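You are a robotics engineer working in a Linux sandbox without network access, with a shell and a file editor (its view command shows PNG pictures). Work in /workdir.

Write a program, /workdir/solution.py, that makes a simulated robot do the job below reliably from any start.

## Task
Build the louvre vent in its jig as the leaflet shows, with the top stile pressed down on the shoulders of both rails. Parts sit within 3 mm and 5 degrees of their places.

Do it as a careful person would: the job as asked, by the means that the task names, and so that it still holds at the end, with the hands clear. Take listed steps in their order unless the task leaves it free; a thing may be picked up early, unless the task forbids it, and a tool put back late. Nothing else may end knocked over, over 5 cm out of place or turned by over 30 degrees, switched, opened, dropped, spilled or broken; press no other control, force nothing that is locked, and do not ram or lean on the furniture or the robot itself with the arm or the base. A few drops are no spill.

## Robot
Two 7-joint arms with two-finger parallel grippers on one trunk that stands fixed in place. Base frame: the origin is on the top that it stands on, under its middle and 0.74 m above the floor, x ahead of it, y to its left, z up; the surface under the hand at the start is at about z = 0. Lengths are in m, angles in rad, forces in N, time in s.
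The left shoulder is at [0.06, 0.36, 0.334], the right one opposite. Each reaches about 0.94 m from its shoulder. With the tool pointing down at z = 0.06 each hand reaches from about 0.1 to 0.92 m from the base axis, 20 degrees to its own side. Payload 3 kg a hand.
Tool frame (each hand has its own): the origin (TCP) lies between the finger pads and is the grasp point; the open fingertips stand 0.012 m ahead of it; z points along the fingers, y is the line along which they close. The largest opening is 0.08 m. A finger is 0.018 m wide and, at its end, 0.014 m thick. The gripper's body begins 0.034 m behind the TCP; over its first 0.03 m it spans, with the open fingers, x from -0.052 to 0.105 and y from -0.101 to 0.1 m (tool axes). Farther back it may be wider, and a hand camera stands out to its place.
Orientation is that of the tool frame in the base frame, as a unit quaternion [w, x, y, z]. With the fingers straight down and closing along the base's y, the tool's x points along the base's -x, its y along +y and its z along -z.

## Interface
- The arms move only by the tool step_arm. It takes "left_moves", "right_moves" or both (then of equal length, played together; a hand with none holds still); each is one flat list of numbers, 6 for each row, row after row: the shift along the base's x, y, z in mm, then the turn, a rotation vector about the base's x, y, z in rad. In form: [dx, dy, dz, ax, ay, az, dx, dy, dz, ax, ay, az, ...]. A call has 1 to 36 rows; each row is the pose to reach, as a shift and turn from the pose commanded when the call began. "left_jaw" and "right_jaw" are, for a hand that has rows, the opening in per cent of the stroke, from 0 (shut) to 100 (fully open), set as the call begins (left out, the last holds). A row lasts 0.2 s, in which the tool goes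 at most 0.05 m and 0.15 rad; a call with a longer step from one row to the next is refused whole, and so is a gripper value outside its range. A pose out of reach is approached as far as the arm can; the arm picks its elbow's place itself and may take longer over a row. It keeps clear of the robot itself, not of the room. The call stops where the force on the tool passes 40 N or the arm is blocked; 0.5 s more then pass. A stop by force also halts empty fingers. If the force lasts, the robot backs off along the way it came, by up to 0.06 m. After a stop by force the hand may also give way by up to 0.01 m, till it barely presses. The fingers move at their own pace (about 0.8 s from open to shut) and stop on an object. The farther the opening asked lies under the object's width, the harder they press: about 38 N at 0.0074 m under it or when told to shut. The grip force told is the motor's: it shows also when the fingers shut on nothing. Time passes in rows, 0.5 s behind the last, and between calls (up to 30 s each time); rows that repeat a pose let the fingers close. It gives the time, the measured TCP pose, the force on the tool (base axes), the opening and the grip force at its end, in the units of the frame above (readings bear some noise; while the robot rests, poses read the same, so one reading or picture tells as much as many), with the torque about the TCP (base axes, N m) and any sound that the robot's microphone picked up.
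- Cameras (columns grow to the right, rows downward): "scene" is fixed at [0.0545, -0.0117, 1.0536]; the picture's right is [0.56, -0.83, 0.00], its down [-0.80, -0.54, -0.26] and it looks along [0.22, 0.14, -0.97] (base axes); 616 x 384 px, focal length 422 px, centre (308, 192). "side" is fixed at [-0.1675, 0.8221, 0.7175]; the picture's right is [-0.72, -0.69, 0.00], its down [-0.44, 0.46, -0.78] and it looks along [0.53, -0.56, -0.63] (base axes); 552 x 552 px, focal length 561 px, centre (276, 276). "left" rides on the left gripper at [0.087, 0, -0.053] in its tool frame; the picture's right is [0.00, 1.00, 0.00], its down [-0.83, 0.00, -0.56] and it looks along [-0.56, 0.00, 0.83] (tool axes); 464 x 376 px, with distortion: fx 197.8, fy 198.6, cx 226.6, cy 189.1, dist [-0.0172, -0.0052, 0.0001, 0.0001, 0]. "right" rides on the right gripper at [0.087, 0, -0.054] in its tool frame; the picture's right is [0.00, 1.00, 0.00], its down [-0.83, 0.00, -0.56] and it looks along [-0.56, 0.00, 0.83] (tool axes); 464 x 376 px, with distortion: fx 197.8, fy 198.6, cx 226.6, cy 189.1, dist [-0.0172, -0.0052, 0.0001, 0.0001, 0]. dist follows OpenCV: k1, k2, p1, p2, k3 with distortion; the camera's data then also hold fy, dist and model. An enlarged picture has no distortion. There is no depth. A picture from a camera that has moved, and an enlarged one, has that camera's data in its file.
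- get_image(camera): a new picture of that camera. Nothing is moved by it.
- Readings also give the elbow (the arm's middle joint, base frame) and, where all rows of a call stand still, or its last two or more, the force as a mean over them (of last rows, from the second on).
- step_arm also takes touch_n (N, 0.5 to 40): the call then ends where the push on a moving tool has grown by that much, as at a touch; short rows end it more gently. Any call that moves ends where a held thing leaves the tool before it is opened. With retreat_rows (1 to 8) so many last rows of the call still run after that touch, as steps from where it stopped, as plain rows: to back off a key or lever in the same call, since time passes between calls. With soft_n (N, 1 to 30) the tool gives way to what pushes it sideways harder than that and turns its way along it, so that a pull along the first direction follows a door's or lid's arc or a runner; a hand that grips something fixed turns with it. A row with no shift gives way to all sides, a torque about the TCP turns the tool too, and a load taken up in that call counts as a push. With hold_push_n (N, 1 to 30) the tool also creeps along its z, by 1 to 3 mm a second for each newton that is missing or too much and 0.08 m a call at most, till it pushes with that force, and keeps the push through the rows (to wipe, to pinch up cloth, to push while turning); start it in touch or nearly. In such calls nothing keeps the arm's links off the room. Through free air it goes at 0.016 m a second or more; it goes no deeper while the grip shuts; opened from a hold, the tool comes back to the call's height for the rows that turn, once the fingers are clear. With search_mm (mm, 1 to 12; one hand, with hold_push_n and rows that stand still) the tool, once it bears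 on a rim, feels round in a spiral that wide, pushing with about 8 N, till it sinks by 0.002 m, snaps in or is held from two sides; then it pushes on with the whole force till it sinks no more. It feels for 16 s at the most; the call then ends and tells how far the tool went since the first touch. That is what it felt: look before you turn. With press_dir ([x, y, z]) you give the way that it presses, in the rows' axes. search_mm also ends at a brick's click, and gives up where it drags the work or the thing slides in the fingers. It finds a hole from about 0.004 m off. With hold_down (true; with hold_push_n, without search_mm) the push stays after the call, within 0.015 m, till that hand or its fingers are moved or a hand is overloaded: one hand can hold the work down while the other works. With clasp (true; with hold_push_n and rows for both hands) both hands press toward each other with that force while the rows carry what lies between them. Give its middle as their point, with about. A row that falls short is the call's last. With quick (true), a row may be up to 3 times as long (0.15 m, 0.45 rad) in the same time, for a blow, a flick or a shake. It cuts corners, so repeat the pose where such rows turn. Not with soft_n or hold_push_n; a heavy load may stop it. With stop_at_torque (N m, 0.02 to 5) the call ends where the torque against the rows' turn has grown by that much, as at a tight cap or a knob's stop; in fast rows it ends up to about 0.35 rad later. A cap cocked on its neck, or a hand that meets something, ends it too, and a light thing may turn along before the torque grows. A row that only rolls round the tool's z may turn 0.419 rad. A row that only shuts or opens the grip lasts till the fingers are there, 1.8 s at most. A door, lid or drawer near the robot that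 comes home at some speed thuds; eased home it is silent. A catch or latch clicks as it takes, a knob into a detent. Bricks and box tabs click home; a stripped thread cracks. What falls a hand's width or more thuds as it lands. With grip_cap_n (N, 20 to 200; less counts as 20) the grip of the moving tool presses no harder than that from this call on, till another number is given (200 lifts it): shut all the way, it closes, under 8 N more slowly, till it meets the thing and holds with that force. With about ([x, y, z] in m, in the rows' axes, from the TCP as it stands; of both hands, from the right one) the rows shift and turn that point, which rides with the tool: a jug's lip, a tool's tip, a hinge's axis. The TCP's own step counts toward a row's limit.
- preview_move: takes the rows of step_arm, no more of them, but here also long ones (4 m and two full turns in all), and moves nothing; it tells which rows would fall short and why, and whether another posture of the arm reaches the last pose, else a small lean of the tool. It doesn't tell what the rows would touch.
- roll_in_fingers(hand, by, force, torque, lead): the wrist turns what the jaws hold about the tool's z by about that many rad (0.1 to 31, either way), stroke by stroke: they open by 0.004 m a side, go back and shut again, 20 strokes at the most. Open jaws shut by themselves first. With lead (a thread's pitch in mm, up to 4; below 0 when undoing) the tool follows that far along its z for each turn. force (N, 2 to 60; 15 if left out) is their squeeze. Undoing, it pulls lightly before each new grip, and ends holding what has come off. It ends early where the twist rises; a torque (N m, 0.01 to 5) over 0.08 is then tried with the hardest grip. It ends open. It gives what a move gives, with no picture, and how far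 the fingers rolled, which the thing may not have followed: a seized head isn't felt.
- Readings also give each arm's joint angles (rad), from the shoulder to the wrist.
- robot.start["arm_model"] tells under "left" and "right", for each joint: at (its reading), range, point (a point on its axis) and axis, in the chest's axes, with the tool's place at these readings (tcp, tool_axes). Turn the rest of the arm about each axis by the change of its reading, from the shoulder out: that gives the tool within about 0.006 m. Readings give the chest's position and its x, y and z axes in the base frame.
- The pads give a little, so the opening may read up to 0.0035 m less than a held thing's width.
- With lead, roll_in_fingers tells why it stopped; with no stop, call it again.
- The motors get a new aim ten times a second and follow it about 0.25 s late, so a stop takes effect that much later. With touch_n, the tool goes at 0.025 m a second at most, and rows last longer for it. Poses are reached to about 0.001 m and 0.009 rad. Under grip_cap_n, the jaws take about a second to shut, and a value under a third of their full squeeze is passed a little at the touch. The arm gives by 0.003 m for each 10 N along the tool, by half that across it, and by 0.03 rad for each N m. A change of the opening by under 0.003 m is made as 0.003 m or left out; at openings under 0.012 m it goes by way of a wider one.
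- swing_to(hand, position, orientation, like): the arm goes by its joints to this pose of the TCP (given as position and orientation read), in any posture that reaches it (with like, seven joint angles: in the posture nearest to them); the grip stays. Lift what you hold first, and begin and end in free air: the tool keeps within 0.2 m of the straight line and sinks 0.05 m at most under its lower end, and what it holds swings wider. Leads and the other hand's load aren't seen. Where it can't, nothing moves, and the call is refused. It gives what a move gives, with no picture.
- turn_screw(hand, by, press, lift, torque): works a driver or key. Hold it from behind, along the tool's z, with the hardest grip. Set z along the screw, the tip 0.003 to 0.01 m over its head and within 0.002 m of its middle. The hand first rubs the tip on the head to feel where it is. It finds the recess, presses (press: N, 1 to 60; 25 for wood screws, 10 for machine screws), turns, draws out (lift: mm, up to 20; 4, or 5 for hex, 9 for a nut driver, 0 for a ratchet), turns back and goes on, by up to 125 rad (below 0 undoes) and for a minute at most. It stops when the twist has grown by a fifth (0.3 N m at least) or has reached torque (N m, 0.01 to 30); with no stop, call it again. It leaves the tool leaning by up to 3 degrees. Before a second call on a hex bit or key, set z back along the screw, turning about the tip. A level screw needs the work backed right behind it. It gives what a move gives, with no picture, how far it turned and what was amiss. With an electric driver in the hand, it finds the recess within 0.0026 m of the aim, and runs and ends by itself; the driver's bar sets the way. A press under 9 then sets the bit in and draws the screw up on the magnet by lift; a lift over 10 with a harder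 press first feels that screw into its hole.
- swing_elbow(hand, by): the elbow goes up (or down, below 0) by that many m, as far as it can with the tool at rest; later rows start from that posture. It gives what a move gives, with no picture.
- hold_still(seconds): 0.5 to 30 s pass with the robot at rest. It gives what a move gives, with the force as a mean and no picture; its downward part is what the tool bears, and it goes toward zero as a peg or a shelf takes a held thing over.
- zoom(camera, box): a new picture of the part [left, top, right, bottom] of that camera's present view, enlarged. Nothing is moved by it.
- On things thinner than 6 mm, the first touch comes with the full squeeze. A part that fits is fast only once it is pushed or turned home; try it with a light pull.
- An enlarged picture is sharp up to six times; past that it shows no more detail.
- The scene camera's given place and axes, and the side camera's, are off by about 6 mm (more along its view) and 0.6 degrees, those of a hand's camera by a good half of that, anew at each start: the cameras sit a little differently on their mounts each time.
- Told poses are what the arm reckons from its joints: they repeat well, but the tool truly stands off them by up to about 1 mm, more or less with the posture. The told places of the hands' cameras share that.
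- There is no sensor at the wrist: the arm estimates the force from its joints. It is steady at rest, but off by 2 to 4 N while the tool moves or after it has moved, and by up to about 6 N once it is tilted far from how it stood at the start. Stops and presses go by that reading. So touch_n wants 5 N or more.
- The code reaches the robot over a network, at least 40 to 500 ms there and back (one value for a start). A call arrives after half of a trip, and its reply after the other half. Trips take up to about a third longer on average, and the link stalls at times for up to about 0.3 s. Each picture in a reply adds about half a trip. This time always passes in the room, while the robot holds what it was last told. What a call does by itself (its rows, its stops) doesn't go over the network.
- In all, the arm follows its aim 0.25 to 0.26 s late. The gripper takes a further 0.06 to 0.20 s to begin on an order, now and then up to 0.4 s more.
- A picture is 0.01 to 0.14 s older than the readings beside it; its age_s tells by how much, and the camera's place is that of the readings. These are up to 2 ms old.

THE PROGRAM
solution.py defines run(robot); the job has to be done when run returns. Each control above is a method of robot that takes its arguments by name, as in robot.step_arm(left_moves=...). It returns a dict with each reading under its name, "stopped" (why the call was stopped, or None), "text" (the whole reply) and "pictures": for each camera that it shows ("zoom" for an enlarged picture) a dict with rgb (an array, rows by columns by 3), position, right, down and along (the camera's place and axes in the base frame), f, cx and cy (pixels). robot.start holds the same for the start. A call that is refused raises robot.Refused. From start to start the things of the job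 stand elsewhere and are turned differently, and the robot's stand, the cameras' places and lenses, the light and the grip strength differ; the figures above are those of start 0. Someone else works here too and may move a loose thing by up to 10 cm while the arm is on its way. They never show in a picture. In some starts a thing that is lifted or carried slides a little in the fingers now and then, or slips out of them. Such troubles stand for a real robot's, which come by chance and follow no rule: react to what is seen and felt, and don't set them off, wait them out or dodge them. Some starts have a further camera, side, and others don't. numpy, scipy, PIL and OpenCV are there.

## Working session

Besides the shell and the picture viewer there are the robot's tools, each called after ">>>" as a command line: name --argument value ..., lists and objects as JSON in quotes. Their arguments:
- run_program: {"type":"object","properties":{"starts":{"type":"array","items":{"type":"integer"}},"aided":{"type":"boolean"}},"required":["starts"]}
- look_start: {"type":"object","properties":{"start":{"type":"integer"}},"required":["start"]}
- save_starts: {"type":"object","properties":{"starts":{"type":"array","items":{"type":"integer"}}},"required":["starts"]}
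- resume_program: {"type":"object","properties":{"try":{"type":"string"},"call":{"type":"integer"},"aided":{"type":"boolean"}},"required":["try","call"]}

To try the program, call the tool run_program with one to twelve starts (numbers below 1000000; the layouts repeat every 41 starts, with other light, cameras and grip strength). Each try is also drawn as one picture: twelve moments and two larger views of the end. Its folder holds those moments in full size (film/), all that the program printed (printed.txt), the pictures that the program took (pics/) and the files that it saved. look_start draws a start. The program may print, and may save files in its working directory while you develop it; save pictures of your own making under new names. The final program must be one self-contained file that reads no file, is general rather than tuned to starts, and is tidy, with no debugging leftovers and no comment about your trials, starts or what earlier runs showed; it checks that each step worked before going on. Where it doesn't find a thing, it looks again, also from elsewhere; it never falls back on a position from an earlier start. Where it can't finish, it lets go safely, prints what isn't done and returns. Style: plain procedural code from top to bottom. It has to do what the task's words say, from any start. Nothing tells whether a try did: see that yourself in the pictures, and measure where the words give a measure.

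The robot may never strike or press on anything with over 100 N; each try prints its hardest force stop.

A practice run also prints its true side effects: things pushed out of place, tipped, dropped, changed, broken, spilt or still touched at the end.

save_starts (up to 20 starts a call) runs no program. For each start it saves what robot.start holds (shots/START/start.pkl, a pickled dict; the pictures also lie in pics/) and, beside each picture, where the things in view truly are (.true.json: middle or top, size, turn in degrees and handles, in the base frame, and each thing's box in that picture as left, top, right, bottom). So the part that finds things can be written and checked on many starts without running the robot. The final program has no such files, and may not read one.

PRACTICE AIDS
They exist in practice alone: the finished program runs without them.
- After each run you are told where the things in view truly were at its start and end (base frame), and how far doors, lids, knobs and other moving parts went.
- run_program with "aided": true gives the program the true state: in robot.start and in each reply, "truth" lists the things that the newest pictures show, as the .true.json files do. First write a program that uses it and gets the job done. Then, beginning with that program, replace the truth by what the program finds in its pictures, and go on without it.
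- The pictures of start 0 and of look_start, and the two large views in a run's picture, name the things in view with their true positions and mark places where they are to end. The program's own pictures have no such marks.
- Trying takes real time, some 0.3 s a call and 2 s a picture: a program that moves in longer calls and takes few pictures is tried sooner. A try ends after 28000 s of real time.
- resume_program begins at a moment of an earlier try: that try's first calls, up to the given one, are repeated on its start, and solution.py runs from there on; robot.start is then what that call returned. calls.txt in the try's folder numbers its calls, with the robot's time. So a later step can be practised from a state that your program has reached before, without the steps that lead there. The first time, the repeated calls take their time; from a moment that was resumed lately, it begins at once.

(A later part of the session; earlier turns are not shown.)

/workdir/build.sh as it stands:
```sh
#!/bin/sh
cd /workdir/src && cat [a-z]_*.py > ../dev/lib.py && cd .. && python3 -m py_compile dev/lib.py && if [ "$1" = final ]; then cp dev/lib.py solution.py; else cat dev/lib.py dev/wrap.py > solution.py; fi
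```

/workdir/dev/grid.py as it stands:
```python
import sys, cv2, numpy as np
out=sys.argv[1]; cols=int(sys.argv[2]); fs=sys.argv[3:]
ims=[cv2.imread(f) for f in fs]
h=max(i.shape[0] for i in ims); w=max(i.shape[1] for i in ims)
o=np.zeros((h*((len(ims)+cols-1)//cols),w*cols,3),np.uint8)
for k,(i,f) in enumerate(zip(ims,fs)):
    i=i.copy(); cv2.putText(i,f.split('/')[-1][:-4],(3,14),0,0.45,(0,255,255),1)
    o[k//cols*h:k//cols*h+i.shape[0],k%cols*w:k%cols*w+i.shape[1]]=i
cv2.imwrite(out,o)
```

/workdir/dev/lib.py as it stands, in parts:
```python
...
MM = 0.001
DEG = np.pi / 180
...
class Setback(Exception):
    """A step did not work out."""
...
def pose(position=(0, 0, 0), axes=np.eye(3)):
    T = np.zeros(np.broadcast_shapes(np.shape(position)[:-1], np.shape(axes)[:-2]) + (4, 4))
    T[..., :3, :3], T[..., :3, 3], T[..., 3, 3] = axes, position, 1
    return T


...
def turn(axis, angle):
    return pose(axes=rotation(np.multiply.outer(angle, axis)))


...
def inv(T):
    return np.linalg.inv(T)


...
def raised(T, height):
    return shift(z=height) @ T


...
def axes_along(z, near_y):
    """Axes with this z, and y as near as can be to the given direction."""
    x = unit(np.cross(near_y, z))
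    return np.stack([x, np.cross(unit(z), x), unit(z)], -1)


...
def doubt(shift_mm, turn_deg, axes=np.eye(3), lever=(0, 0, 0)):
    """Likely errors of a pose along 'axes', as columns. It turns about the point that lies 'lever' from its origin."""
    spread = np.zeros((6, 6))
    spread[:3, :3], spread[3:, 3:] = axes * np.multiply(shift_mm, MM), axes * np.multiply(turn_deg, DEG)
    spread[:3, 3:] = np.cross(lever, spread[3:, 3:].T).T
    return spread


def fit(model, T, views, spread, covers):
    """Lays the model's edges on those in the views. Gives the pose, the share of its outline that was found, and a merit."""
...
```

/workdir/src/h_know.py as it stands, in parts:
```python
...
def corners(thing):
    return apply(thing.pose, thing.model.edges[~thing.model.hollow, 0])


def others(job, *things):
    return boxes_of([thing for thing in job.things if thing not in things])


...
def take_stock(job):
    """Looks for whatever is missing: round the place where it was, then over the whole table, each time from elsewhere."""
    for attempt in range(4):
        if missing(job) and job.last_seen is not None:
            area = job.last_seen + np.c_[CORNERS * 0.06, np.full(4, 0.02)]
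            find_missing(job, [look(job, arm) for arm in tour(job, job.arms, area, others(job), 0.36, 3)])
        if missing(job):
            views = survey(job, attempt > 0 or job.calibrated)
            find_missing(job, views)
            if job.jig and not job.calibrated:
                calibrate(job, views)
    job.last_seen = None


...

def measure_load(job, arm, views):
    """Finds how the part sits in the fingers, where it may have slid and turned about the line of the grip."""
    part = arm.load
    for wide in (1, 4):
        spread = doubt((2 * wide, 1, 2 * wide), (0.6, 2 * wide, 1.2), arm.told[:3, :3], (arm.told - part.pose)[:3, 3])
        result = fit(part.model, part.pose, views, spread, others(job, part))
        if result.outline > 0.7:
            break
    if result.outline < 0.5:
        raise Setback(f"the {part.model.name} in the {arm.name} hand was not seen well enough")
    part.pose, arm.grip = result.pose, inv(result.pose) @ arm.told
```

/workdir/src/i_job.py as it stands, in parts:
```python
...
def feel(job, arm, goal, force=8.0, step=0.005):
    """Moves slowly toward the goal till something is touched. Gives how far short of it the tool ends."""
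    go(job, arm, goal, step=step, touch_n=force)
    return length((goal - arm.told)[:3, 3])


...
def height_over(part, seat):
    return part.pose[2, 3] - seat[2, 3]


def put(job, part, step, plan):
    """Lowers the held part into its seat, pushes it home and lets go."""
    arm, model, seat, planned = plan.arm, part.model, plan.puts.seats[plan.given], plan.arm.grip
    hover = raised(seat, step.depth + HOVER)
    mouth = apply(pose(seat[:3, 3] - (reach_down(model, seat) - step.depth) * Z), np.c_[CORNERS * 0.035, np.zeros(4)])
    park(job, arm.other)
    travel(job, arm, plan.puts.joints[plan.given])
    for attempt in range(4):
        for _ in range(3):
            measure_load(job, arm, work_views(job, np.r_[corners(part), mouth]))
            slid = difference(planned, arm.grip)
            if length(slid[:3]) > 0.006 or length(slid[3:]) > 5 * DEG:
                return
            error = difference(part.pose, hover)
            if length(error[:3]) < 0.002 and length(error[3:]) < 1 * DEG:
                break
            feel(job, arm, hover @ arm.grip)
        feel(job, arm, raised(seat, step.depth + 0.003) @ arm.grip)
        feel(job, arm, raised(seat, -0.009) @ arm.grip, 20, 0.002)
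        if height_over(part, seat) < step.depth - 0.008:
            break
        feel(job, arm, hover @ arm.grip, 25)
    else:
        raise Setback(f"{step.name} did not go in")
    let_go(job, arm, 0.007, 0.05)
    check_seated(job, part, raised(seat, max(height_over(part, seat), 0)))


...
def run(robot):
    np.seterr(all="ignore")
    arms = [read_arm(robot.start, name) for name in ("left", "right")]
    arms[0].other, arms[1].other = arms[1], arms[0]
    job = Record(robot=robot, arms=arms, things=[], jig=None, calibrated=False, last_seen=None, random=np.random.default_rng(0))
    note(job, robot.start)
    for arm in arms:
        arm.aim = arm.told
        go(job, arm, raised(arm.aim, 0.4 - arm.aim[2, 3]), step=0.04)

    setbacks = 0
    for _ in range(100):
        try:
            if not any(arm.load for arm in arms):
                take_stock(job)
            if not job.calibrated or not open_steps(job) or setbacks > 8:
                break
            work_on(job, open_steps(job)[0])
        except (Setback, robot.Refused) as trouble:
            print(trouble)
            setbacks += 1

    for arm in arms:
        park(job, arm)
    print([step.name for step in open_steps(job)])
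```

```bash
cd /workdir && stat -c '%y %n' runs/015*/f0[0-2]*.jpg runs/015*/log.txt| cut -c12-19,54- | sort | head -24; grep -E "f0(0|1)[0-9]" runs/015_start38/log.txt | cut -c1-50
```

```text
02:44:45f001_calibrate_jig.jpg
02:44:50f002_calibrate_jig.jpg
02:44:53f003_calibrate_jig.jpg
02:44:57f004_calibrate_jig.jpg
02:45:09f005_calibrate_jig.jpg
02:45:14f006_calibrate_jig.jpg
02:45:18f007_calibrate_jig.jpg
02:45:23f008_calibrate_jig.jpg
02:46:06f009_study.jpg
02:46:19f010_look_again_stile.jpg
02:46:45f011_work_views_jig.jpg
02:46:45f012_measure_load_stile.jpg
02:46:55f013_measure_load_stile.jpg
02:47:18f014_check_seated_jig.jpg
02:47:18f015_check_seated_jig.jpg
02:47:19f016_check_seated_stile.jpg
02:47:31f017_look_again_slat.jpg
02:47:59f018_measure_load_slat.jpg
02:48:08f019_measure_load_slat.jpg
02:48:14f020_measure_load_slat.jpg
02:48:32f021_measure_load_slat.jpg
02:48:48f022_measure_load_slat.jpg
02:49:03f023_measure_load_slat.jpg
02:49:22f024_measure_load_slat.jpg
  57.7 fit calibrate jig f001 out 0.96 n 78 merit 
  60.5 fit calibrate jig f002 out 0.96 n 117 merit
  63.9 fit calibrate jig f003 out 0.90 n 101 merit
  67.2 fit calibrate jig f004 out 0.97 n 106 merit
  77.2 fit calibrate jig f005 out 0.96 n 146 merit
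  80.6 fit calibrate jig f006 out 0.96 n 94 merit 
  83.3 fit calibrate jig f007 out 0.90 n 108 merit
  90.1 fit calibrate jig f008 out 0.93 n 136 merit
 113.8   measure stile f009 out 0.97 merit 265 [33
 122.5   fit look_again stile f010 out 0.97 n 100 
 136.2   fit work_views jig f011 out 0.00 n 0 meri
 136.2   fit measure_load stile f012 out 0.98 n 15
 140.6   fit measure_load stile f013 out 0.98 n 15
 151.4   fit check_seated jig f014 out 0.92 n 73 m
 151.4   fit check_seated jig f015 out 0.83 n 116 
 151.4   fit check_seated stile f016 out 0.97 n 15
 159.5   fit look_again slat f017 out 0.89 n 133 m
 174.7   fit measure_load slat f018 out 0.80 n 227
 178.5   fit measure_load slat f019 out 0.77 n 188
```

```bash
cd /workdir && python3 - <<'E'
p='src/h_know.py'; s=open(p).read()
a=s.index("def measure_load")
s=s[:a]+'''def measure_load(job, arm, views):
    """Finds how the part sits in the fingers. The pads hold it square, but it may have slid and turned between them."""
    part, grip = arm.load, arm.grip
    closing, lengthwise = np.round(grip[:3, 1]), np.eye(3)[part.model.half.argmax()]
    T = arm.told @ inv(pose(grip[:3, 3] * (1 - np.abs(closing)), axes_along(grip[:3, 2] * (1 - np.abs(closing)), closing)))
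    for wide in (1, 4):
        spread = doubt((2 * wide, 1, 2 * wide), (0.1, 2 * wide, 0.6), T[:3, :3] @ axes_along(np.cross(lengthwise, closing), closing), (arm.told - T)[:3, 3])
        result = fit(part.model, T, views, spread, others(job, part))
        if result.outline > 0.7:
            break
    if result.outline < 0.5:
        raise Setback(f"the {part.model.name} in the {arm.name} hand was not seen well enough")
    part.pose, arm.grip = result.pose, inv(result.pose) @ arm.told
'''
open(p,'w').write(s)
p='src/i_job.py'; s=open(p).read()
s=s.replace('''        feel(job, arm, raised(seat, step.depth + 0.003) @ arm.grip)
        feel(job, arm, raised(seat, -0.009) @ arm.grip, 20, 0.002)
        if height_over(part, seat) < step.depth - 0.008:
''','''        for twist in np.array([0, 1, -1, 2, -2]) * min(1.2 * DEG, MM / model.half[0]):
            goal = seat @ turn(Z, twist) @ arm.grip
            feel(job, arm, raised(goal, min(height_over(part, seat) + 0.002, step.depth + 0.003)), 15)
            feel(job, arm, raised(goal, -0.009), 18, 0.002)
            if not step.depth - 0.008 < height_over(part, seat) < step.depth - 0.002:
                break
        if height_over(part, seat) < step.depth - 0.008:
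''')
s=s.replace("np.r_[corners(part), mouth]","np.r_[corners(part), mouth, mouth * [1, 1, 0]]").replace("for attempt in range(4):\n        for _ in range(3)","for _ in range(2):\n        for _ in range(3)")
s=s.replace("setbacks > 8","setbacks > 6")
open(p,'w').write(s)
E
./build.sh
```

```text
(no output)
```

>>> run_program --starts '[38,0,20,33]' --aided true

```text
start 38: the program ran to its end; ended at 636 s after 280 calls; force stops 0; side effects: none; picture: runs/017_start38/film.png
truly, at the start (base frame, m): slotted stile middle [0.338, 0.131, 0.012], turned -87.0 degrees; slotted stile middle [0.407, 0.172, 0.012], turned -85.0 degrees; vent rail middle [0.424, 0.376, 0.017], turned 23.0 degrees; vent rail middle [0.19, 0.446, 0.018], turned 2.0 degrees; louvre slat middle [0.268, -0.096, 0.085], turned 0.0 degrees; louvre slat middle [0.268, -0.148, 0.085], turned 0.0 degrees; louvre slat middle [0.268, -0.204, 0.085], turned 0.0 degrees; louvre slat middle [0.352, -0.1, 0.085], turned 0.0 degrees; louvre slat middle [0.352, -0.148, 0.085], turned 0.0 degrees; louvre slat middle [0.352, -0.2, 0.085], turned 0.0 degrees; leaflet middle [0.584, 0.15, 0.133], turned -90.0 degrees
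truly, at the end (base frame, m): slotted stile middle [0.235, 0.15, 0.024], turned -90.0 degrees; slotted stile middle [0.235, 0.15, 0.158], turned -90.0 degrees; vent rail middle [0.235, 0.262, 0.091], turned 90.0 degrees; vent rail middle [0.235, 0.038, 0.091], turned 90.0 degrees; louvre slat middle [0.235, 0.225, 0.091], turned 135.0 degrees; louvre slat middle [0.235, 0.165, 0.091], turned -45.0 degrees; louvre slat middle [0.235, 0.105, 0.091], turned -45.0 degrees; louvre slat middle [0.235, 0.195, 0.091], turned -45.0 degrees; louvre slat middle [0.235, 0.135, 0.091], turned -45.0 degrees; louvre slat middle [0.235, 0.075, 0.091], turned -45.0 degrees
636 []
636 cpu 118 s real 1072 s calls 280

start 0: the program ran to its end; ended at 1698 s after 696 calls; force stops 0; side effects: none; picture: runs/017_start0/film.png
truly, at the start (base frame, m): slotted stile middle [0.434, 0.126, 0.012], turned -99.0 degrees; slotted stile middle [0.51, 0.138, 0.012], turned -88.0 degrees; vent rail middle [0.287, 0.608, 0.017], turned -73.0 degrees; vent rail middle [0.278, 0.421, 0.017], turned -173.0 degrees; louvre slat middle [0.368, -0.096, 0.085], turned 0.0 degrees; louvre slat middle [0.368, -0.148, 0.085], turned 0.0 degrees; louvre slat middle [0.368, -0.204, 0.085], turned 0.0 degrees; louvre slat middle [0.452, -0.1, 0.085], turned 0.0 degrees; louvre slat middle [0.452, -0.148, 0.085], turned 0.0 degrees; louvre slat middle [0.452, -0.2, 0.085], turned 0.0 degrees; leaflet middle [0.661, 0.119, 0.133], turned -93.0 degrees
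truly, at the end (base frame, m): slotted stile middle [0.335, 0.15, 0.024], turned -90.0 degrees; slotted stile middle [0.51, 0.138, 0.012], turned -88.0 degrees; vent rail middle [0.335, 0.262, 0.091], turned 90.0 degrees; vent rail middle [0.185, 0.398, 0.017], turned -172.0 degrees; louvre slat middle [0.335, 0.225, 0.091], turned -45.0 degrees; louvre slat middle [0.335, 0.165, 0.091], turned -45.0 degrees; louvre slat middle [0.335, 0.105, 0.091], turned -45.0 degrees; louvre slat middle [0.335, 0.195, 0.091], turned -45.0 degrees; louvre slat middle [0.335, 0.135, 0.091], turned -45.0 degrees; louvre slat middle [0.335, 0.075, 0.091], turned -45.0 degrees
500 the right hand did not get hold of the rail
514 the rail is not where it was
735 no free way for the right arm
752 no free way for the right arm
769 no free way for the right arm
1109 no free way for the left arm
1698 no free way for the right arm
1698 ['the rails', 'the top stile']
1698 cpu 479 s real 2524 s calls 696

start 20: the program ran to its end; ended at 649 s after 305 calls; force stops 0; side effects: none; picture: runs/017_start20/film.png
truly, at the start (base frame, m): slotted stile middle [0.416, 0.021, 0.012], turned -77.0 degrees; slotted stile middle [0.525, 0.025, 0.012], turned 100.0 degrees; vent rail middle [0.282, 0.276, 0.017], turned 22.0 degrees; vent rail middle [0.452, 0.141, 0.017], turned 25.0 degrees; louvre slat middle [0.368, -0.246, 0.085], turned 0.0 degrees; louvre slat middle [0.368, -0.298, 0.085], turned 0.0 degrees; louvre slat middle [0.368, -0.354, 0.085], turned 0.0 degrees; louvre slat middle [0.452, -0.25, 0.085], turned 0.0 degrees; louvre slat middle [0.452, -0.298, 0.085], turned 0.0 degrees; louvre slat middle [0.452, -0.35, 0.085], turned 0.0 degrees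; leaflet middle [0.684, 0.0, 0.133], turned -90.0 degrees
truly, at the end (base frame, m): slotted stile middle [0.335, 0.0, 0.024], turned -90.0 degrees; slotted stile middle [0.335, 0.0, 0.158], turned 90.0 degrees; vent rail middle [0.335, -0.112, 0.091], turned 90.0 degrees; vent rail middle [0.335, 0.112, 0.091], turned -90.0 degrees; louvre slat middle [0.335, 0.075, 0.091], turned -45.0 degrees; louvre slat middle [0.335, 0.015, 0.091], turned -45.0 degrees; louvre slat middle [0.335, -0.045, 0.091], turned -45.0 degrees; louvre slat middle [0.335, 0.045, 0.091], turned -45.0 degrees; louvre slat middle [0.335, -0.015, 0.091], turned -45.0 degrees; louvre slat middle [0.335, -0.075, 0.091], turned -45.0 degrees
188 the slat slipped out of the left hand
649 []
649 cpu 132 s real 1059 s calls 305

start 33: the program ran to its end; ended at 561 s after 232 calls; force stops 0; side effects: vent slat4 is still touched; picture: runs/017_start33/film.png
truly, at the start (base frame, m): slotted stile middle [0.415, 0.045, 0.012], turned -83.0 degrees; slotted stile middle [0.508, 0.139, 0.012], turned -95.0 degrees; vent rail middle [0.602, 0.4, 0.017], turned -16.0 degrees; vent rail middle [0.349, 0.343, 0.017], turned 15.0 degrees; louvre slat middle [0.368, -0.146, 0.085], turned 0.0 degrees; louvre slat middle [0.368, -0.198, 0.085], turned 0.0 degrees; louvre slat middle [0.368, -0.254, 0.085], turned 0.0 degrees; louvre slat middle [0.452, -0.15, 0.085], turned 0.0 degrees; louvre slat middle [0.452, -0.198, 0.085], turned 0.0 degrees; louvre slat middle [0.452, -0.25, 0.085], turned 0.0 degrees; leaflet middle [0.676, 0.036, 0.133], turned -87.0 degrees
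truly, at the end (base frame, m): slotted stile middle [0.335, 0.1, 0.024], turned -90.0 degrees; slotted stile middle [0.508, 0.139, 0.012], turned -95.0 degrees; vent rail middle [0.602, 0.4, 0.017], turned -16.0 degrees; vent rail middle [0.349, 0.343, 0.017], turned 15.0 degrees; louvre slat middle [0.335, 0.174, 0.091], turned -45.0 degrees; louvre slat middle [0.335, 0.114, 0.091], turned -45.0 degrees; louvre slat middle [0.368, -0.254, 0.085], turned 0.0 degrees; louvre slat middle [0.335, 0.144, 0.091], turned 135.0 degrees; louvre slat middle [0.327, -0.49, 0.485], turned 4.0 degrees; louvre slat middle [0.452, -0.25, 0.085], turned 0.0 degrees
182 the right hand did not get hold of the stile
206 the stile is not where it was
291 the slat slipped out of the right hand
446 the slat slipped out of the left hand
517 the left hand did not get hold of the slat
534 the slat in the right hand was not seen well enough
550 the slat in the right hand was not seen well enough
561 ['slat 4', 'slat 5', 'slat 6', 'the rails', 'the top stile']
561 cpu 127 s real 896 s calls 232
```

View /workdir/runs/017_start38/film.png

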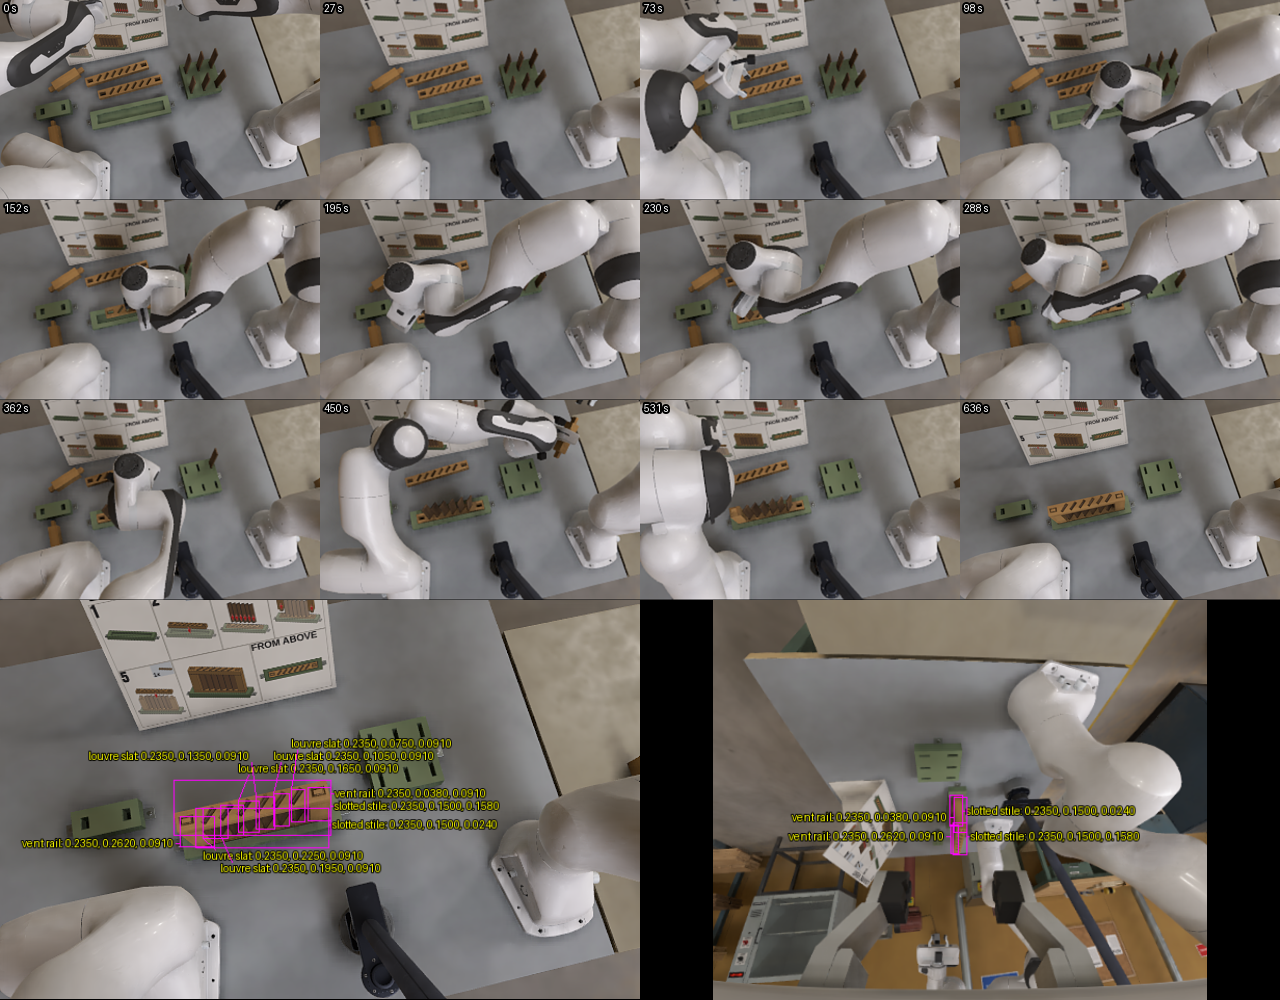

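```bash
cd /workdir && sed -n '23,$p' runs/017_start38/log.txt | sed 's/  */ /g' | cut -c1-150 | grep -v "check_seated jig" | awk 'NR<12 || NR>42'
```

```text
 167.4 fit check_seated stile f016 out 0.96 n 154 merit 239 d [-0.2 0.4 -0.4] [-0.2 0.2 0.1] true-err [-0.4 0.4 -0.2]
 167.4 pick right slat at [268.9 -98.2 85. ] grip [ 0. 0. 71.] z[ 0. 0. -1.] y[1. 0. 0.] cost 1.5
 175.5 fit look_again slat f017 out 0.92 n 137 merit 102 d [-0.4 3. -0.4] [-1.3 -0.3 -0. ] true-err [ 0.5 0.8 -0.4]
 186.3 put right slat 1 cost 0.7
 190.6 fit measure_load slat f018 out 0.80 n 210 merit 120 d [-0.4 0.8 1. ] [-0.7 1.1 -0. ] true-err [-0.1 0.2 -1. ]
 194.6 fit measure_load slat f019 out 0.77 n 179 merit 102 d [-0.5 0.1 -0.5] [-0.1 0. -0. ] true-err [-0.2 0.2 -1.1]
 202.0 feel right F 18 short 8.8 at [233.7 224.6 160.8] force [-1.5 2.7 0.9] load [234.8 226.1 90.4]
 206.8 fit check_seated slat f020 out 0.84 n 254 merit 149 d [-0.9 -0.9 -2.2] [ 0.4 -0.8 0.2] true-err [-0.8 -0.5 -2.6]
 206.8 pick right slat at [352.9 -98.4 85.1] grip [ 0. 0. 71.] z[ 0. 0. -1.] y[1. 0. 0.] cost 1.2
 215.4 fit look_again slat f021 out 0.91 n 125 merit 103 d [-0. 0.3 -2. ] [0.7 0.3 0.1] true-err [ 0.8 1.9 -2. ]
 226.3 put right slat 2 cost 0.9
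 390.3 put left slat 6 cost 1.4
 394.8 fit work_views stile out 0.84 n 29 merit 51 d [-2.4 -0.1 0.6] [ 0. -0. -0.] 
 394.8 fit measure_load slat f038 out 0.97 n 161 merit 127 d [ 0.9 -0.5 0.9] [ 0.3 -0.2 -0. ] true-err [-0. -0.8 -0.3]
 398.8 fit work_views stile out 0.89 n 24 merit 44 d [-2.4 -0.1 0.6] [ 0. -0. -0.] 
 398.8 fit measure_load slat f039 out 0.90 n 150 merit 94 d [ 0.8 0.1 -0.1] [ 0.4 -0. -0. ] true-err [-0.6 -0.7 -1.1]
 405.9 feel left F 18 short 8.4 at [235.7 75.5 160.9] force [-0.9 -1.2 1.1] load [235.7 75.1 90.3]
 410.3 fit work_views stile out 0.81 n 24 merit 41 d [-2.5 -0.1 0.7] [ 0. -0. -0.] 
 410.3 fit check_seated slat f040 out 0.95 n 164 merit 113 d [-1. -1.4 -0.5] [ 1.3 -0.7 -0.4] true-err [-0.7 0. -0.5]
 410.3 study rail
 418.5 measure rail f041 out 0.98 merit 290 [423.3 375.6 16.9] up [-0. 1. 0.] true-err [-0.7 -0.4 -0.1]
 418.5 pick left rail at [423.3 375.6 16.9] grip [0. 1. 0.] z[ 0. -1. 0.] y[-1. 0. 0.] cost 6.2
 427.1 fit look_again rail f042 out 0.97 n 104 merit 80 d [ 0.6 0.4 -0.4] [-0.1 -0.1 -0. ] true-err [-0. 0. -0.5]
 437.5 hand_over left rail grip [ 0. -5. -71.] z[0. 0. 1.] y[1. 0. 0.] cost 5.3
 450.2 fit measure_load rail f043 out 0.90 n 337 merit 174 d [ 0.1 0.1 -0.1] [ 0. 0. -0.1] true-err [-0.7 -0.2 -0.5]
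 471.1 put right the rails cost 0.7
 476.9 fit work_views stile f044 out 0.00 n 0 merit 29 d [ 1.1 -0.6 -0.2] [-0. 0. -0.] 
 476.9 fit measure_load rail f045 out 0.91 n 172 merit 98 d [-0.5 0.4 1.6] [ 0.1 -0.2 -0. ] true-err [ 0.8 0.3 -0.4]
 480.8 fit measure_load rail f046 out 0.92 n 180 merit 99 d [ 0. 0.9 -0.6] [ 0.1 -0.1 0. ] true-err [0.1 0.1 0.2]
 488.1 feel right F 18 short 9.7 at [240.4 261.6 161. ] force [-0.4 2.9 1.5] load [234.6 262.3 91.1]
 493.3 fit work_views stile f047 out 0.29 n 4 merit 30 d [-0. -0.7 0.7] [-0. -0. -0.] 
 493.3 fit work_views stile f048 out 0.50 n 5 merit 26 d [ 1.4 -0.6 -0.2] [-0. 0. -0.] 
 493.3 fit check_seated rail f049 out 0.88 n 310 merit 155 d [0.7 0.1 0.2] [ 0. -0.4 0.2] true-err [-0.5 0.5 0.3]
 493.3 study rail
 505.3 measure rail f050 out 0.98 merit 252 [189.5 446.4 18.4] up [-1. 0. -0.] true-err [-0.5 0.4 0.4]
 505.3 pick left rail at [189.5 446.4 18.4] grip [-14.9 0. -40. ] z[0.9 0. 0.5] y[ 0. -1. 0.] cost 10.6
 514.0 fit look_again rail f051 out 0.97 n 90 merit 59 d [0. 0.3 0.5] [ 0. -0.1 -0. ] true-err [-0.5 0.6 0.8]
 524.7 hand_over left rail grip [ 0. 0. 69.] z[ 0. 0. -1.] y[0. 1. 0.] cost 6.0
 543.5 fit measure_load rail f052 out 0.74 n 317 merit 154 d [-0.9 -0.6 -3.2] [-0.2 -0.1 0.2] true-err [-1.3 -0.8 -2.9]
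 562.3 put right the rails cost 0.6
 568.7 fit work_views stile f053 out 0.50 n 3 merit 23 d [-0.5 -0.5 0.7] [-0. -0. -0.] 
 568.7 fit measure_load rail f054 out 0.96 n 188 merit 133 d [ 0.4 -0.7 0.6] [-0. -0.2 -0. ] true-err [0.1 0.4 0.2]
 572.5 fit work_views stile f055 out 0.50 n 3 merit 23 d [-0.4 -0.5 0.7] [-0. -0. -0.] 
 572.5 fit measure_load rail f056 out 0.94 n 170 merit 129 d [-0.1 0.1 0.5] [-0.3 0.1 0. ] true-err [0.4 0.4 0.7]
 579.3 feel right F 18 short 9.6 at [235.7 38.7 159.7] force [-0.6 1.1 -0.2] load [235.3 38.2 91.7]
 584.0 fit work_views stile f057 out 0.00 n 0 merit 17 d [-0.6 -0.4 0.6] [-0. -0. -0.] 
 584.0 fit check_seated rail f058 out 0.93 n 264 merit 159 d [ 0.1 -0.3 -0.2] [ 0.2 -0.3 0.2] true-err [0.7 0.1 0.5]
 584.0 study stile
 591.0 measure stile f059 out 0.90 merit 273 [407.9 172.4 12.1] up [-0. 0. 1.] true-err [0.9 0.4 0.1]
 591.0 pick right stile at [407.9 172.4 12.1] grip [ 0. 0. 14.] z[ 0. 0. -1.] y[0. 1. 0.] cost 1.5
 599.8 fit look_again stile f060 out 0.95 n 102 merit 133 d [ 0.1 -0.5 0.2] [-0.1 0. 0.2] true-err [ 1. -0.1 0.3]
 610.5 put right the top stile cost 0.6
 614.9 fit work_views stile f061 out 0.00 n 0 merit 15 d [-0.3 -0.3 0.4] [ 0. -0. -0.] 
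 614.9 fit work_views stile f062 out 0.00 n 0 merit -inf d [0. 0. 0.] [0. 0. 0.] 
 614.9 fit measure_load stile f063 out 0.98 n 120 merit 167 d [ 0.2 0.3 -0.1] [0.1 0. 0.2] true-err [ 0.7 -0.1 0.5]
 618.7 fit work_views stile f064 out 0.00 n 0 merit 20 d [-0.5 -0.4 0.5] [-0. -0. -0.] 
 618.7 fit work_views stile f065 out 0.00 n 0 merit -inf d [0. 0. 0.] [0. 0. 0.] 
 618.7 fit measure_load stile f066 out 0.98 n 151 merit 202 d [ 0.2 -0.3 -0.4] [-0.1 0. 0.1] true-err [ 1.1 -0.6 0.6]
 625.6 feel right F 18 short 9.4 at [235. 151.3 172.2] force [-1.3 1. 2.7] load [235.2 151.1 158.2]
 630.2 fit work_views stile f067 out 0.40 n 2 merit 19 d [-0.2 -0.2 0.3] [ 0. -0. 0.] 
 630.2 fit work_views stile f068 out 0.00 n 0 merit -inf d [0. 0. 0.] [0. 0. 0.] 
 630.2 fit check_seated stile f069 out 0.92 n 206 merit 255 d [ 0.9 -0.4 0.5] [0.1 0. 0.1] true-err [ 0.5 -0. 0.7]
 636.0 PRINT []
 636.0 PRINT cpu 118 s real 1072 s calls 280
```

```bash
cd /workdir && cat > dev/lg.sh <<'E'
#!/bin/sh
# usage: lg.sh run from to
awk -v a=$2 -v b=$3 '$1>=a && $1<=b' /workdir/runs/$1/log.txt | sed 's/  */ /g; s/\[ /[/g; s/ \]/]/g; s/ fit / /; s/true-err/te/; s/merit /m/' | grep -v "work_views\|check_seated jig\|calibrate jig" | cut -c1-${4:-150}
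E
chmod +x dev/lg.sh; dev/lg.sh 017_start0 465 1000
```

```text
 467.5 check_seated slat f041 out 0.94 n 170 m96 d [-0.6 -0. -0.2] [0.4 -0.6 0.3] te [-0.4 1.3 -0.3]
 467.5 study rail
 473.9 measure rail f042 out 0.98 m298 [277.8 420.8 16.6] up [0. 1. -0.] te [-0.2 -0.2 -0.4]
 473.9 pick right rail at [277.8 420.8 16.6] grip [0. 11. -40.] z[0. -1. 0.] y[1. 0. 0.] cost 6.8
 487.8 look_again rail f043 out 0.95 n 132 m105 d [1.1 -0.4 0.3] [0.3 -0.1 -0.] te [0.8 -0.6 -0.2]
 499.9 PRINT the right hand did not get hold of the rail
 499.9 study rail
 514.5 measure rail f044 out 0.00 m-49 [278.8 420.4 16.8] up [-0. 1. 0.] te [93.8 22.4 -0.2]
 514.5 PRINT the rail is not where it was
 524.6 found (1 s) rail [185. 399. 18.] missing []
 524.6 study rail
 531.8 measure rail f045 out 0.96 m225 [184.8 398. 16.7] up [-0. 1. 0.] te [-0.2 -0. -0.3]
 531.8 study rail
 539.6 measure rail f046 out 0.98 m254 [286.6 608.7 16.4] up [-0. 1. 0.] te [-0.4 0.7 -0.6]
 539.6 pick left rail at [286.6 608.7 16.4] grip [0. 2.9 -40.] z[0. -1. 0.3] y[-1. 0. 0.] cost 6.8
 547.4 look_again rail f047 out 0.97 n 96 m72 d [0.1 -0.7 0.9] [0. 0. 0.] te [-0.3 0. 0.3]
 557.8 hand_over left rail grip [0. 0. 69.] z[0. 0. -1.] y[0. 1. 0.] cost 5.2
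 571.1 measure_load rail f048 out 0.92 n 299 m176 d [-1. 0.4 -0.3] [-0. -0.1 -0.4] te [-0.6 1.2 -0.8]
 589.7 put right the rails cost 0.5
 595.1 measure_load rail f049 out 0.97 n 172 m142 d [-0.1 -0.8 0.8] [-0.3 0.1 0.] te [0.5 0.4 0.5]
 598.6 measure_load rail f052 out 0.97 n 175 m124 d [0.1 0.4 0.1] [0.4 0.1 0.] te [0.3 0.9 0.1]
 605.4 feel right F 18 short 9.1 at [335.6 263. 159.3] force [-1. -1.6 0.7] load [336. 262.9 90.8]
 609.8 check_seated rail f054 out 0.95 n 253 m150 d [-0.2 -0. -0.4] [0. -0.1 0.5] te [0.8 0.3 -0.7]
 609.8 drag right rail [38.9 38.9 0.] cost 14.3
 628.6 look_again rail f055 out 0.96 n 113 m107 d [1. -0.3 -0.3] [0.2 0.2 -0.4] te [0.8 -0.3 -0.6]
 633.0 feel right F 6 short 27.0 at [200.5 350.5 67.5] force [-1.8 -1.3 0.5] load 
 652.8 found (1 s) rail [185. 398. 17.] missing []
 652.8 study rail
 660.5 measure rail f056 out 0.94 m337 [185. 398.1 16.5] up [-0. 1. -0.] te [-0. 0.1 -0.5]
 660.5 drag right rail [38.9 38.9 0.] cost 14.3
 687.7 look_again rail f057 out 0.96 n 113 m107 d [0.7 -0.4 -0.3] [0.1 0.1 -0.2] te [0.7 -0.2 -0.8]
 692.1 feel right F 6 short 28.7 at [200.4 351. 69.] force [-0.7 -1.3 0.1] load 
 711.4 found (1 s) rail [185. 398. 16.] missing []
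 711.4 study rail
 717.2 measure rail f058 out 0.95 m248 [184.7 398.2 16.6] up [-0. 1. -0.] te [-0.3 0.2 -0.4]
 717.2 drag right rail [-0. -190. 0.] cost 5.3
 735.4 PRINT no free way for the right arm
 735.4 drag right rail [-0. -190. 0.] cost 5.3
 751.9 PRINT no free way for the right arm
 751.9 drag right rail [-0. -190. 0.] cost 5.3
 769.4 PRINT no free way for the right arm
 769.4 drag right rail [-0. -190. 0.] cost 5.3
 797.1 look_again rail f059 out 0.98 n 158 m154 d [1.3 -0. -0.1] [0.3 0. -0.2] te [1. 0.2 -0.5]
 800.1 feel right F 8.0 short 5.9 at [200.4 342. 81.9] force [0.5 -0.6 0.3] load 
 801.0 feel right F 6 short 42.0 at [200.6 341.9 81.9] force [0.6 -0.7 0.3] load 
 819.4 found (1 s) rail [185. 398. 16.] missing []
 819.4 study rail
 827.4 measure rail f060 out 0.96 m292 [185.2 398.1 16.8] up [-0. 1. -0.] te [0.2 0.1 -0.2]
 827.4 drag right rail [69.3 28.7 0.] cost 11.9
 853.1 look_again rail f061 out 0.96 n 138 m130 d [0.7 -0.2 -0.2] [0. 0.1 -0.1] te [0.9 -0.1 -0.4]
 855.6 feel right F 8.0 short 15.8 at [202.9 368.2 91.7] force [-0.8 -1.6 0.9] load 
 856.7 feel right F 6 short 52.0 at [203. 368.2 91.9] force [-0.8 -1.6 0.9] load 
 876.4 found (1 s) rail [185. 398. 17.] missing []
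 876.4 study rail
 884.6 measure rail f062 out 0.97 m237 [185. 397.8 16.4] up [-0. 1. -0.] te [0. -0.2 -0.6]
 884.6 drag right rail [38.9 38.9 0.] cost 14.3
 911.7 look_again rail f063 out 0.95 n 115 m109 d [1. 0.2 -0.2] [0.1 0.2 -0.3] te [1. -0.1 -0.8]
 917.0 feel right F 6 short 26.4 at [200.8 350.5 66.6] force [-0.9 -1.4 0.7] load 
 936.9 found (1 s) rail [186. 398. 17.] missing []
 936.9 study rail
 944.1 measure rail f064 out 0.95 m246 [184.8 398.1 16.5] up [0. 1. -0.] te [-0.2 0.1 -0.5]
 944.1 drag right rail [38.9 38.9 0.] cost 14.3
 969.6 look_again rail f065 out 0.96 n 113 m108 d [1.1 -0.6 -0.2] [0.3 0.2 -0.5] te [0.9 -0.5 -0.7]
 974.1 feel right F 6 short 25.8 at [200.9 349.9 66.] force [-1. -0.6 1.5] load 
 993.1 found (1 s) rail [185. 398. 16.] missing []
 993.1 study rail
 999.5 measure rail f066 out 0.96 m258 [185. 398.3 16.6] up [-0. 1. -0.] te [0. 0.3 -0.4]
 999.5 drag right rail [69.3 28.7 0.] cost 12.0
```

```bash
cd /workdir && dev/lg.sh 017_start33 90 210; dev/lg.sh 017_start33 275 570
```

```text
 96.3 found (24 s) slat rack [410. -200. 0.]; slat [368. -147. 86.]; slat [451. -149. 85.]; slat [452. -250. 85.]; slat [368. -253. 85.]; slat [367. -
 96.3 calibrated jig [334.9 100.2 0.] [array([2.7, 1.5, 0.6, -1.2, 1.7, 0.6]), array([0.1, -0.6, 4.2, -2.4, 3.7, -0.2])]
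 96.3 survey True
 151.2 found (7 s) leaflet [667. 36. 133.] missing []
 151.2 study stile
 164.7 measure stile f009 out 0.99 m348 [415.3 44. 12.1] up [-0. -0. 1.] te [0.3 -1. 0.1]
 164.7 pick right stile at [415.3 44. 12.1] grip [0. 0. 14.] z[0. 0. -1.] y[0. 1. 0.] cost 1.8
 173.7 look_again stile f010 out 0.97 n 103 m149 d [0. -0.1 -0.1] [0.1 0. 0.] te [0.3 -1.1 0.]
 179.1 feel right F 8.0 short 10.2 at [415.3 44. 36.2] force [0.9 -3.9 1.4] load 
 182.3 PRINT the right hand did not get hold of the stile
 182.3 study stile
 187.7 measure stile f011 out 0.65 m151 [424.5 43.9 12.1] up [0. -0. -1.] te [9.5 -75.1 0.1]
 187.7 pick left stile at [424.5 43.9 12.1] grip [-70. 0. -6.] z[0. 0. 1.] y[0. 1. 0.] cost 8.2
 206.1 look_again stile f012 out 0.49 n 86 m30 d [-0.4 0.8 0.2] [0. 0. -0.1] te [9.2 -74.4 0.3]
 206.1 PRINT the stile is not where it was
 281.3 look_again slat f021 out 0.96 n 137 m118 d [0.5 0.8 -1.5] [-0.4 -0.3 -0.] te [0.1 -0.1 -0.8]
 290.7 STOP stopped in row 6 (right hand): the held thing left the tool; the commanded pose is now the measured one
 290.7 PRINT the slat slipped out of the right hand
 299.1 found (0 s) slat [368. -146. 85.] missing []
 299.1 pick right slat at [368.1 -146.1 85.] grip [0. 0. 71.] z[0. 0. -1.] y[-1. 0. 0.] cost 1.0
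 306.5 look_again slat f022 out 0.96 n 139 m123 d [-0.4 0.3 -0.8] [0. -0.5 -0.2] te [0.7 0.2 -0.9]
 317.1 put right slat 1 cost 0.7
 321.1 measure_load slat f023 out 0.98 n 173 m141 d [-0. -1.2 0.7] [-0.2 0. -0.] te [0. -0.7 0.1]
 324.9 measure_load slat f024 out 0.97 n 189 m135 d [-0.1 -0.2 0.8] [-0.1 -0. -0.] te [-0.7 -0.8 -0.3]
 332.0 feel right F 18 short 10.0 at [336.5 176.2 161.4] force [1.3 -0.9 1.2] load [335.5 175.4 91.6]
 336.4 check_seated slat f025 out 0.97 n 254 m184 d [-0.7 -0.3 -0.9] [0.1 -0.2 -0.5] te [0.4 0.6 -0.3]
 336.4 pick right slat at [450.8 -149.1 85.1] grip [0. 0. 71.] z[0. 0. -1.] y[-1. 0. 0.] cost 1.2
 345.5 look_again slat f026 out 0.98 n 119 m113 d [1.2 0.1 -1.5] [0.4 0.7 0.] te [-0. 1. -1.4]
 356.0 put right slat 2 cost 0.9
 360.5 measure_load slat f027 out 0.97 n 154 m116 d [-0.5 -0.1 0.3] [0. -0. -0.] te [-1. -0.5 -1.3]
 364.4 measure_load slat f028 out 0.94 n 121 m82 d [0.1 0.3 -0.2] [0.4 -0. -0.] te [-0.6 -0.7 -1.5]
 371.3 feel right F 18 short 8.3 at [336.2 146.4 160.5] force [-0.3 -4.9 17.2] load [336.2 146.3 89.7]
 376.4 feel right F 12 short 8.6 at [334.5 145.3 202.2] force [-0.3 -1. 0.1] load 
 376.4 check_seated slat f029 out 0.96 n 143 m91 d [0.5 0.4 -1.4] [-0.7 0.9 -0.4] te [-0.4 -0.7 -1.8]
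 376.4 pick left slat at [367.4 -199.8 85.] grip [0. 0. 71.] z[0. 0. -1.] y[1. 0. 0.] cost 1.3
 392.1 look_again slat f030 out 0.96 n 135 m102 d [0.8 0.3 -1.6] [-0.8 0. -0.1] te [0.2 -1.5 -1.6]
 403.7 put left slat 3 cost 1.0
 407.6 measure_load slat f031 out 0.97 n 169 m125 d [0.8 0.7 0.6] [-0.4 0.1 -0.] te [0.2 0.5 -0.9]
 411.4 measure_load slat f032 out 0.94 n 152 m89 d [0.4 1.2 0.1] [0.6 -0.2 -0.] te [-0.3 1.1 0.]
 418.4 feel left F 18 short 8.7 at [334.5 112.8 160.6] force [0.4 -1.3 1.3] load [335.6 114.6 90.3]
 423.0 check_seated slat f033 out 0.93 n 165 m103 d [-0.3 -0.3 -1.7] [0.6 -0.3 -0.4] te [-0.3 0.6 -2.1]
 423.0 pick left slat at [450.9 -198.8 85.1] grip [0. 0. 71.] z[0. 0. -1.] y[1. 0. 0.] cost 1.1
 432.1 look_again slat f034 out 0.98 n 137 m113 d [0.9 -0.5 -1.6] [-0.2 0.7 -0.2] te [-0.1 -1.3 -1.5]
 442.6 put left slat 4 cost 0.9
 445.7 STOP stopped (left hand): the held thing left the tool; the commanded pose is now the measured one
 445.7 PRINT the slat slipped out of the left hand
 458.1 found (2 s) slat [455. -93. 24.] missing []
 458.1 study slat
 467.6 measure slat f035 out 0.97 m170 [455.7 -91.2 25.3] up [0.2 0.9 0.3] te [0.7 0.8 0.3]
 467.6 pick right slat at [455.7 -91.2 25.3] grip [0. 3. 0.] z[0. -1. 0.] y[-1. 0. 0.] cost 6.7
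 482.6 look_again slat f036 out 0.96 n 80 m70 d [-0.6 -1.3 -0.2] [-0. 0. 0.] te [0.1 -0.5 0.1]
 493.4 hand_over right slat grip [0. 0. -71.] z[0. 0. 1.] y[-1. 0. 0.] cost 6.2
 508.7 measure_load slat f037 out 0.61 n 259 m80 d [-4.5 1.2 -5.1] [-3.6 -4.7 2.8] te [27.7 -40.2 -33.2]
 508.7 measure_load slat f038 out 0.61 n 234 m69 d [1. -7. -11.6] [-3.6 -4.7 2.8] te [33.3 -48.4 -39.7]
 514.0 feel left F 8.0 short 42.4 at [393.4 -251.9 247.9] force [0.3 0.4 -1.5] load 
 516.8 PRINT the left hand did not get hold of the slat
 516.8 hand_over right slat grip [0. 0. -71.] z[0. 0. 1.] y[1. 0. 0.] cost 5.8
 533.6 measure_load slat f039 out 0.50 n 336 m61 d [-0.6 -0.9 2.3] [-1.2 -0.1 -0.2] te [8.8 -58.3 -38.2]
 533.6 measure_load slat f040 out 0.49 n 335 m61 d [-1. 1.4 4.1] [-1.5 -0.2 -0.2] te [8.4 -56. -36.4]
 533.6 PRINT the slat in the right hand was not seen well enough
 533.6 hand_over right slat grip [0. 0. -71.] z[0. 0. 1.] y[1. 0. 0.] cost 5.5
 550.5 measure_load slat f041 out 0.15 n 265 m-17 d [-0.4 3.2 -1.1] [1.5 0.8 0.4] te [42. -11.4 -49.5]
 550.5 measure_load slat f042 out 0.19 n 264 m-11 d [-2.7 5.3 -6.8] [1.6 1.3 0.3] te [39.7 -9.3 -55.2]
 550.5 PRINT the slat in the right hand was not seen well enough
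 560.6 PRINT ['slat 4', 'slat 5', 'slat 6', 'the rails', 'the top stile']
 560.6 PRINT cpu 127 s real 896 s calls 232
```

```bash
cd /workdir && python3 dev/grid.py view/g.png 1 runs/017_start33/f011*.jpg runs/017_start33/f035*.jpg runs/017_start33/f037*.jpg runs/017_start33/f039*.jpg; grep -n " 63[0-4]\.\| 62[89]\." runs/017_start0/calls.txt; grep STOP runs/017_start0/log.txt | head -5; ls runs/017_start0/film
```

```text
284:284 628.6 s swing_to
285:285 628.8 s zoom
286:286 631.5 s step_arm
287:287 633.0 s step_arm
00_0s.png
01_66s.png
02_132s.png
03_194s.png
04_273s.png
05_386s.png
06_537s.png
07_769s.png
08_1075s.png
09_1267s.png
10_1482s.png
11_1698s.png
```

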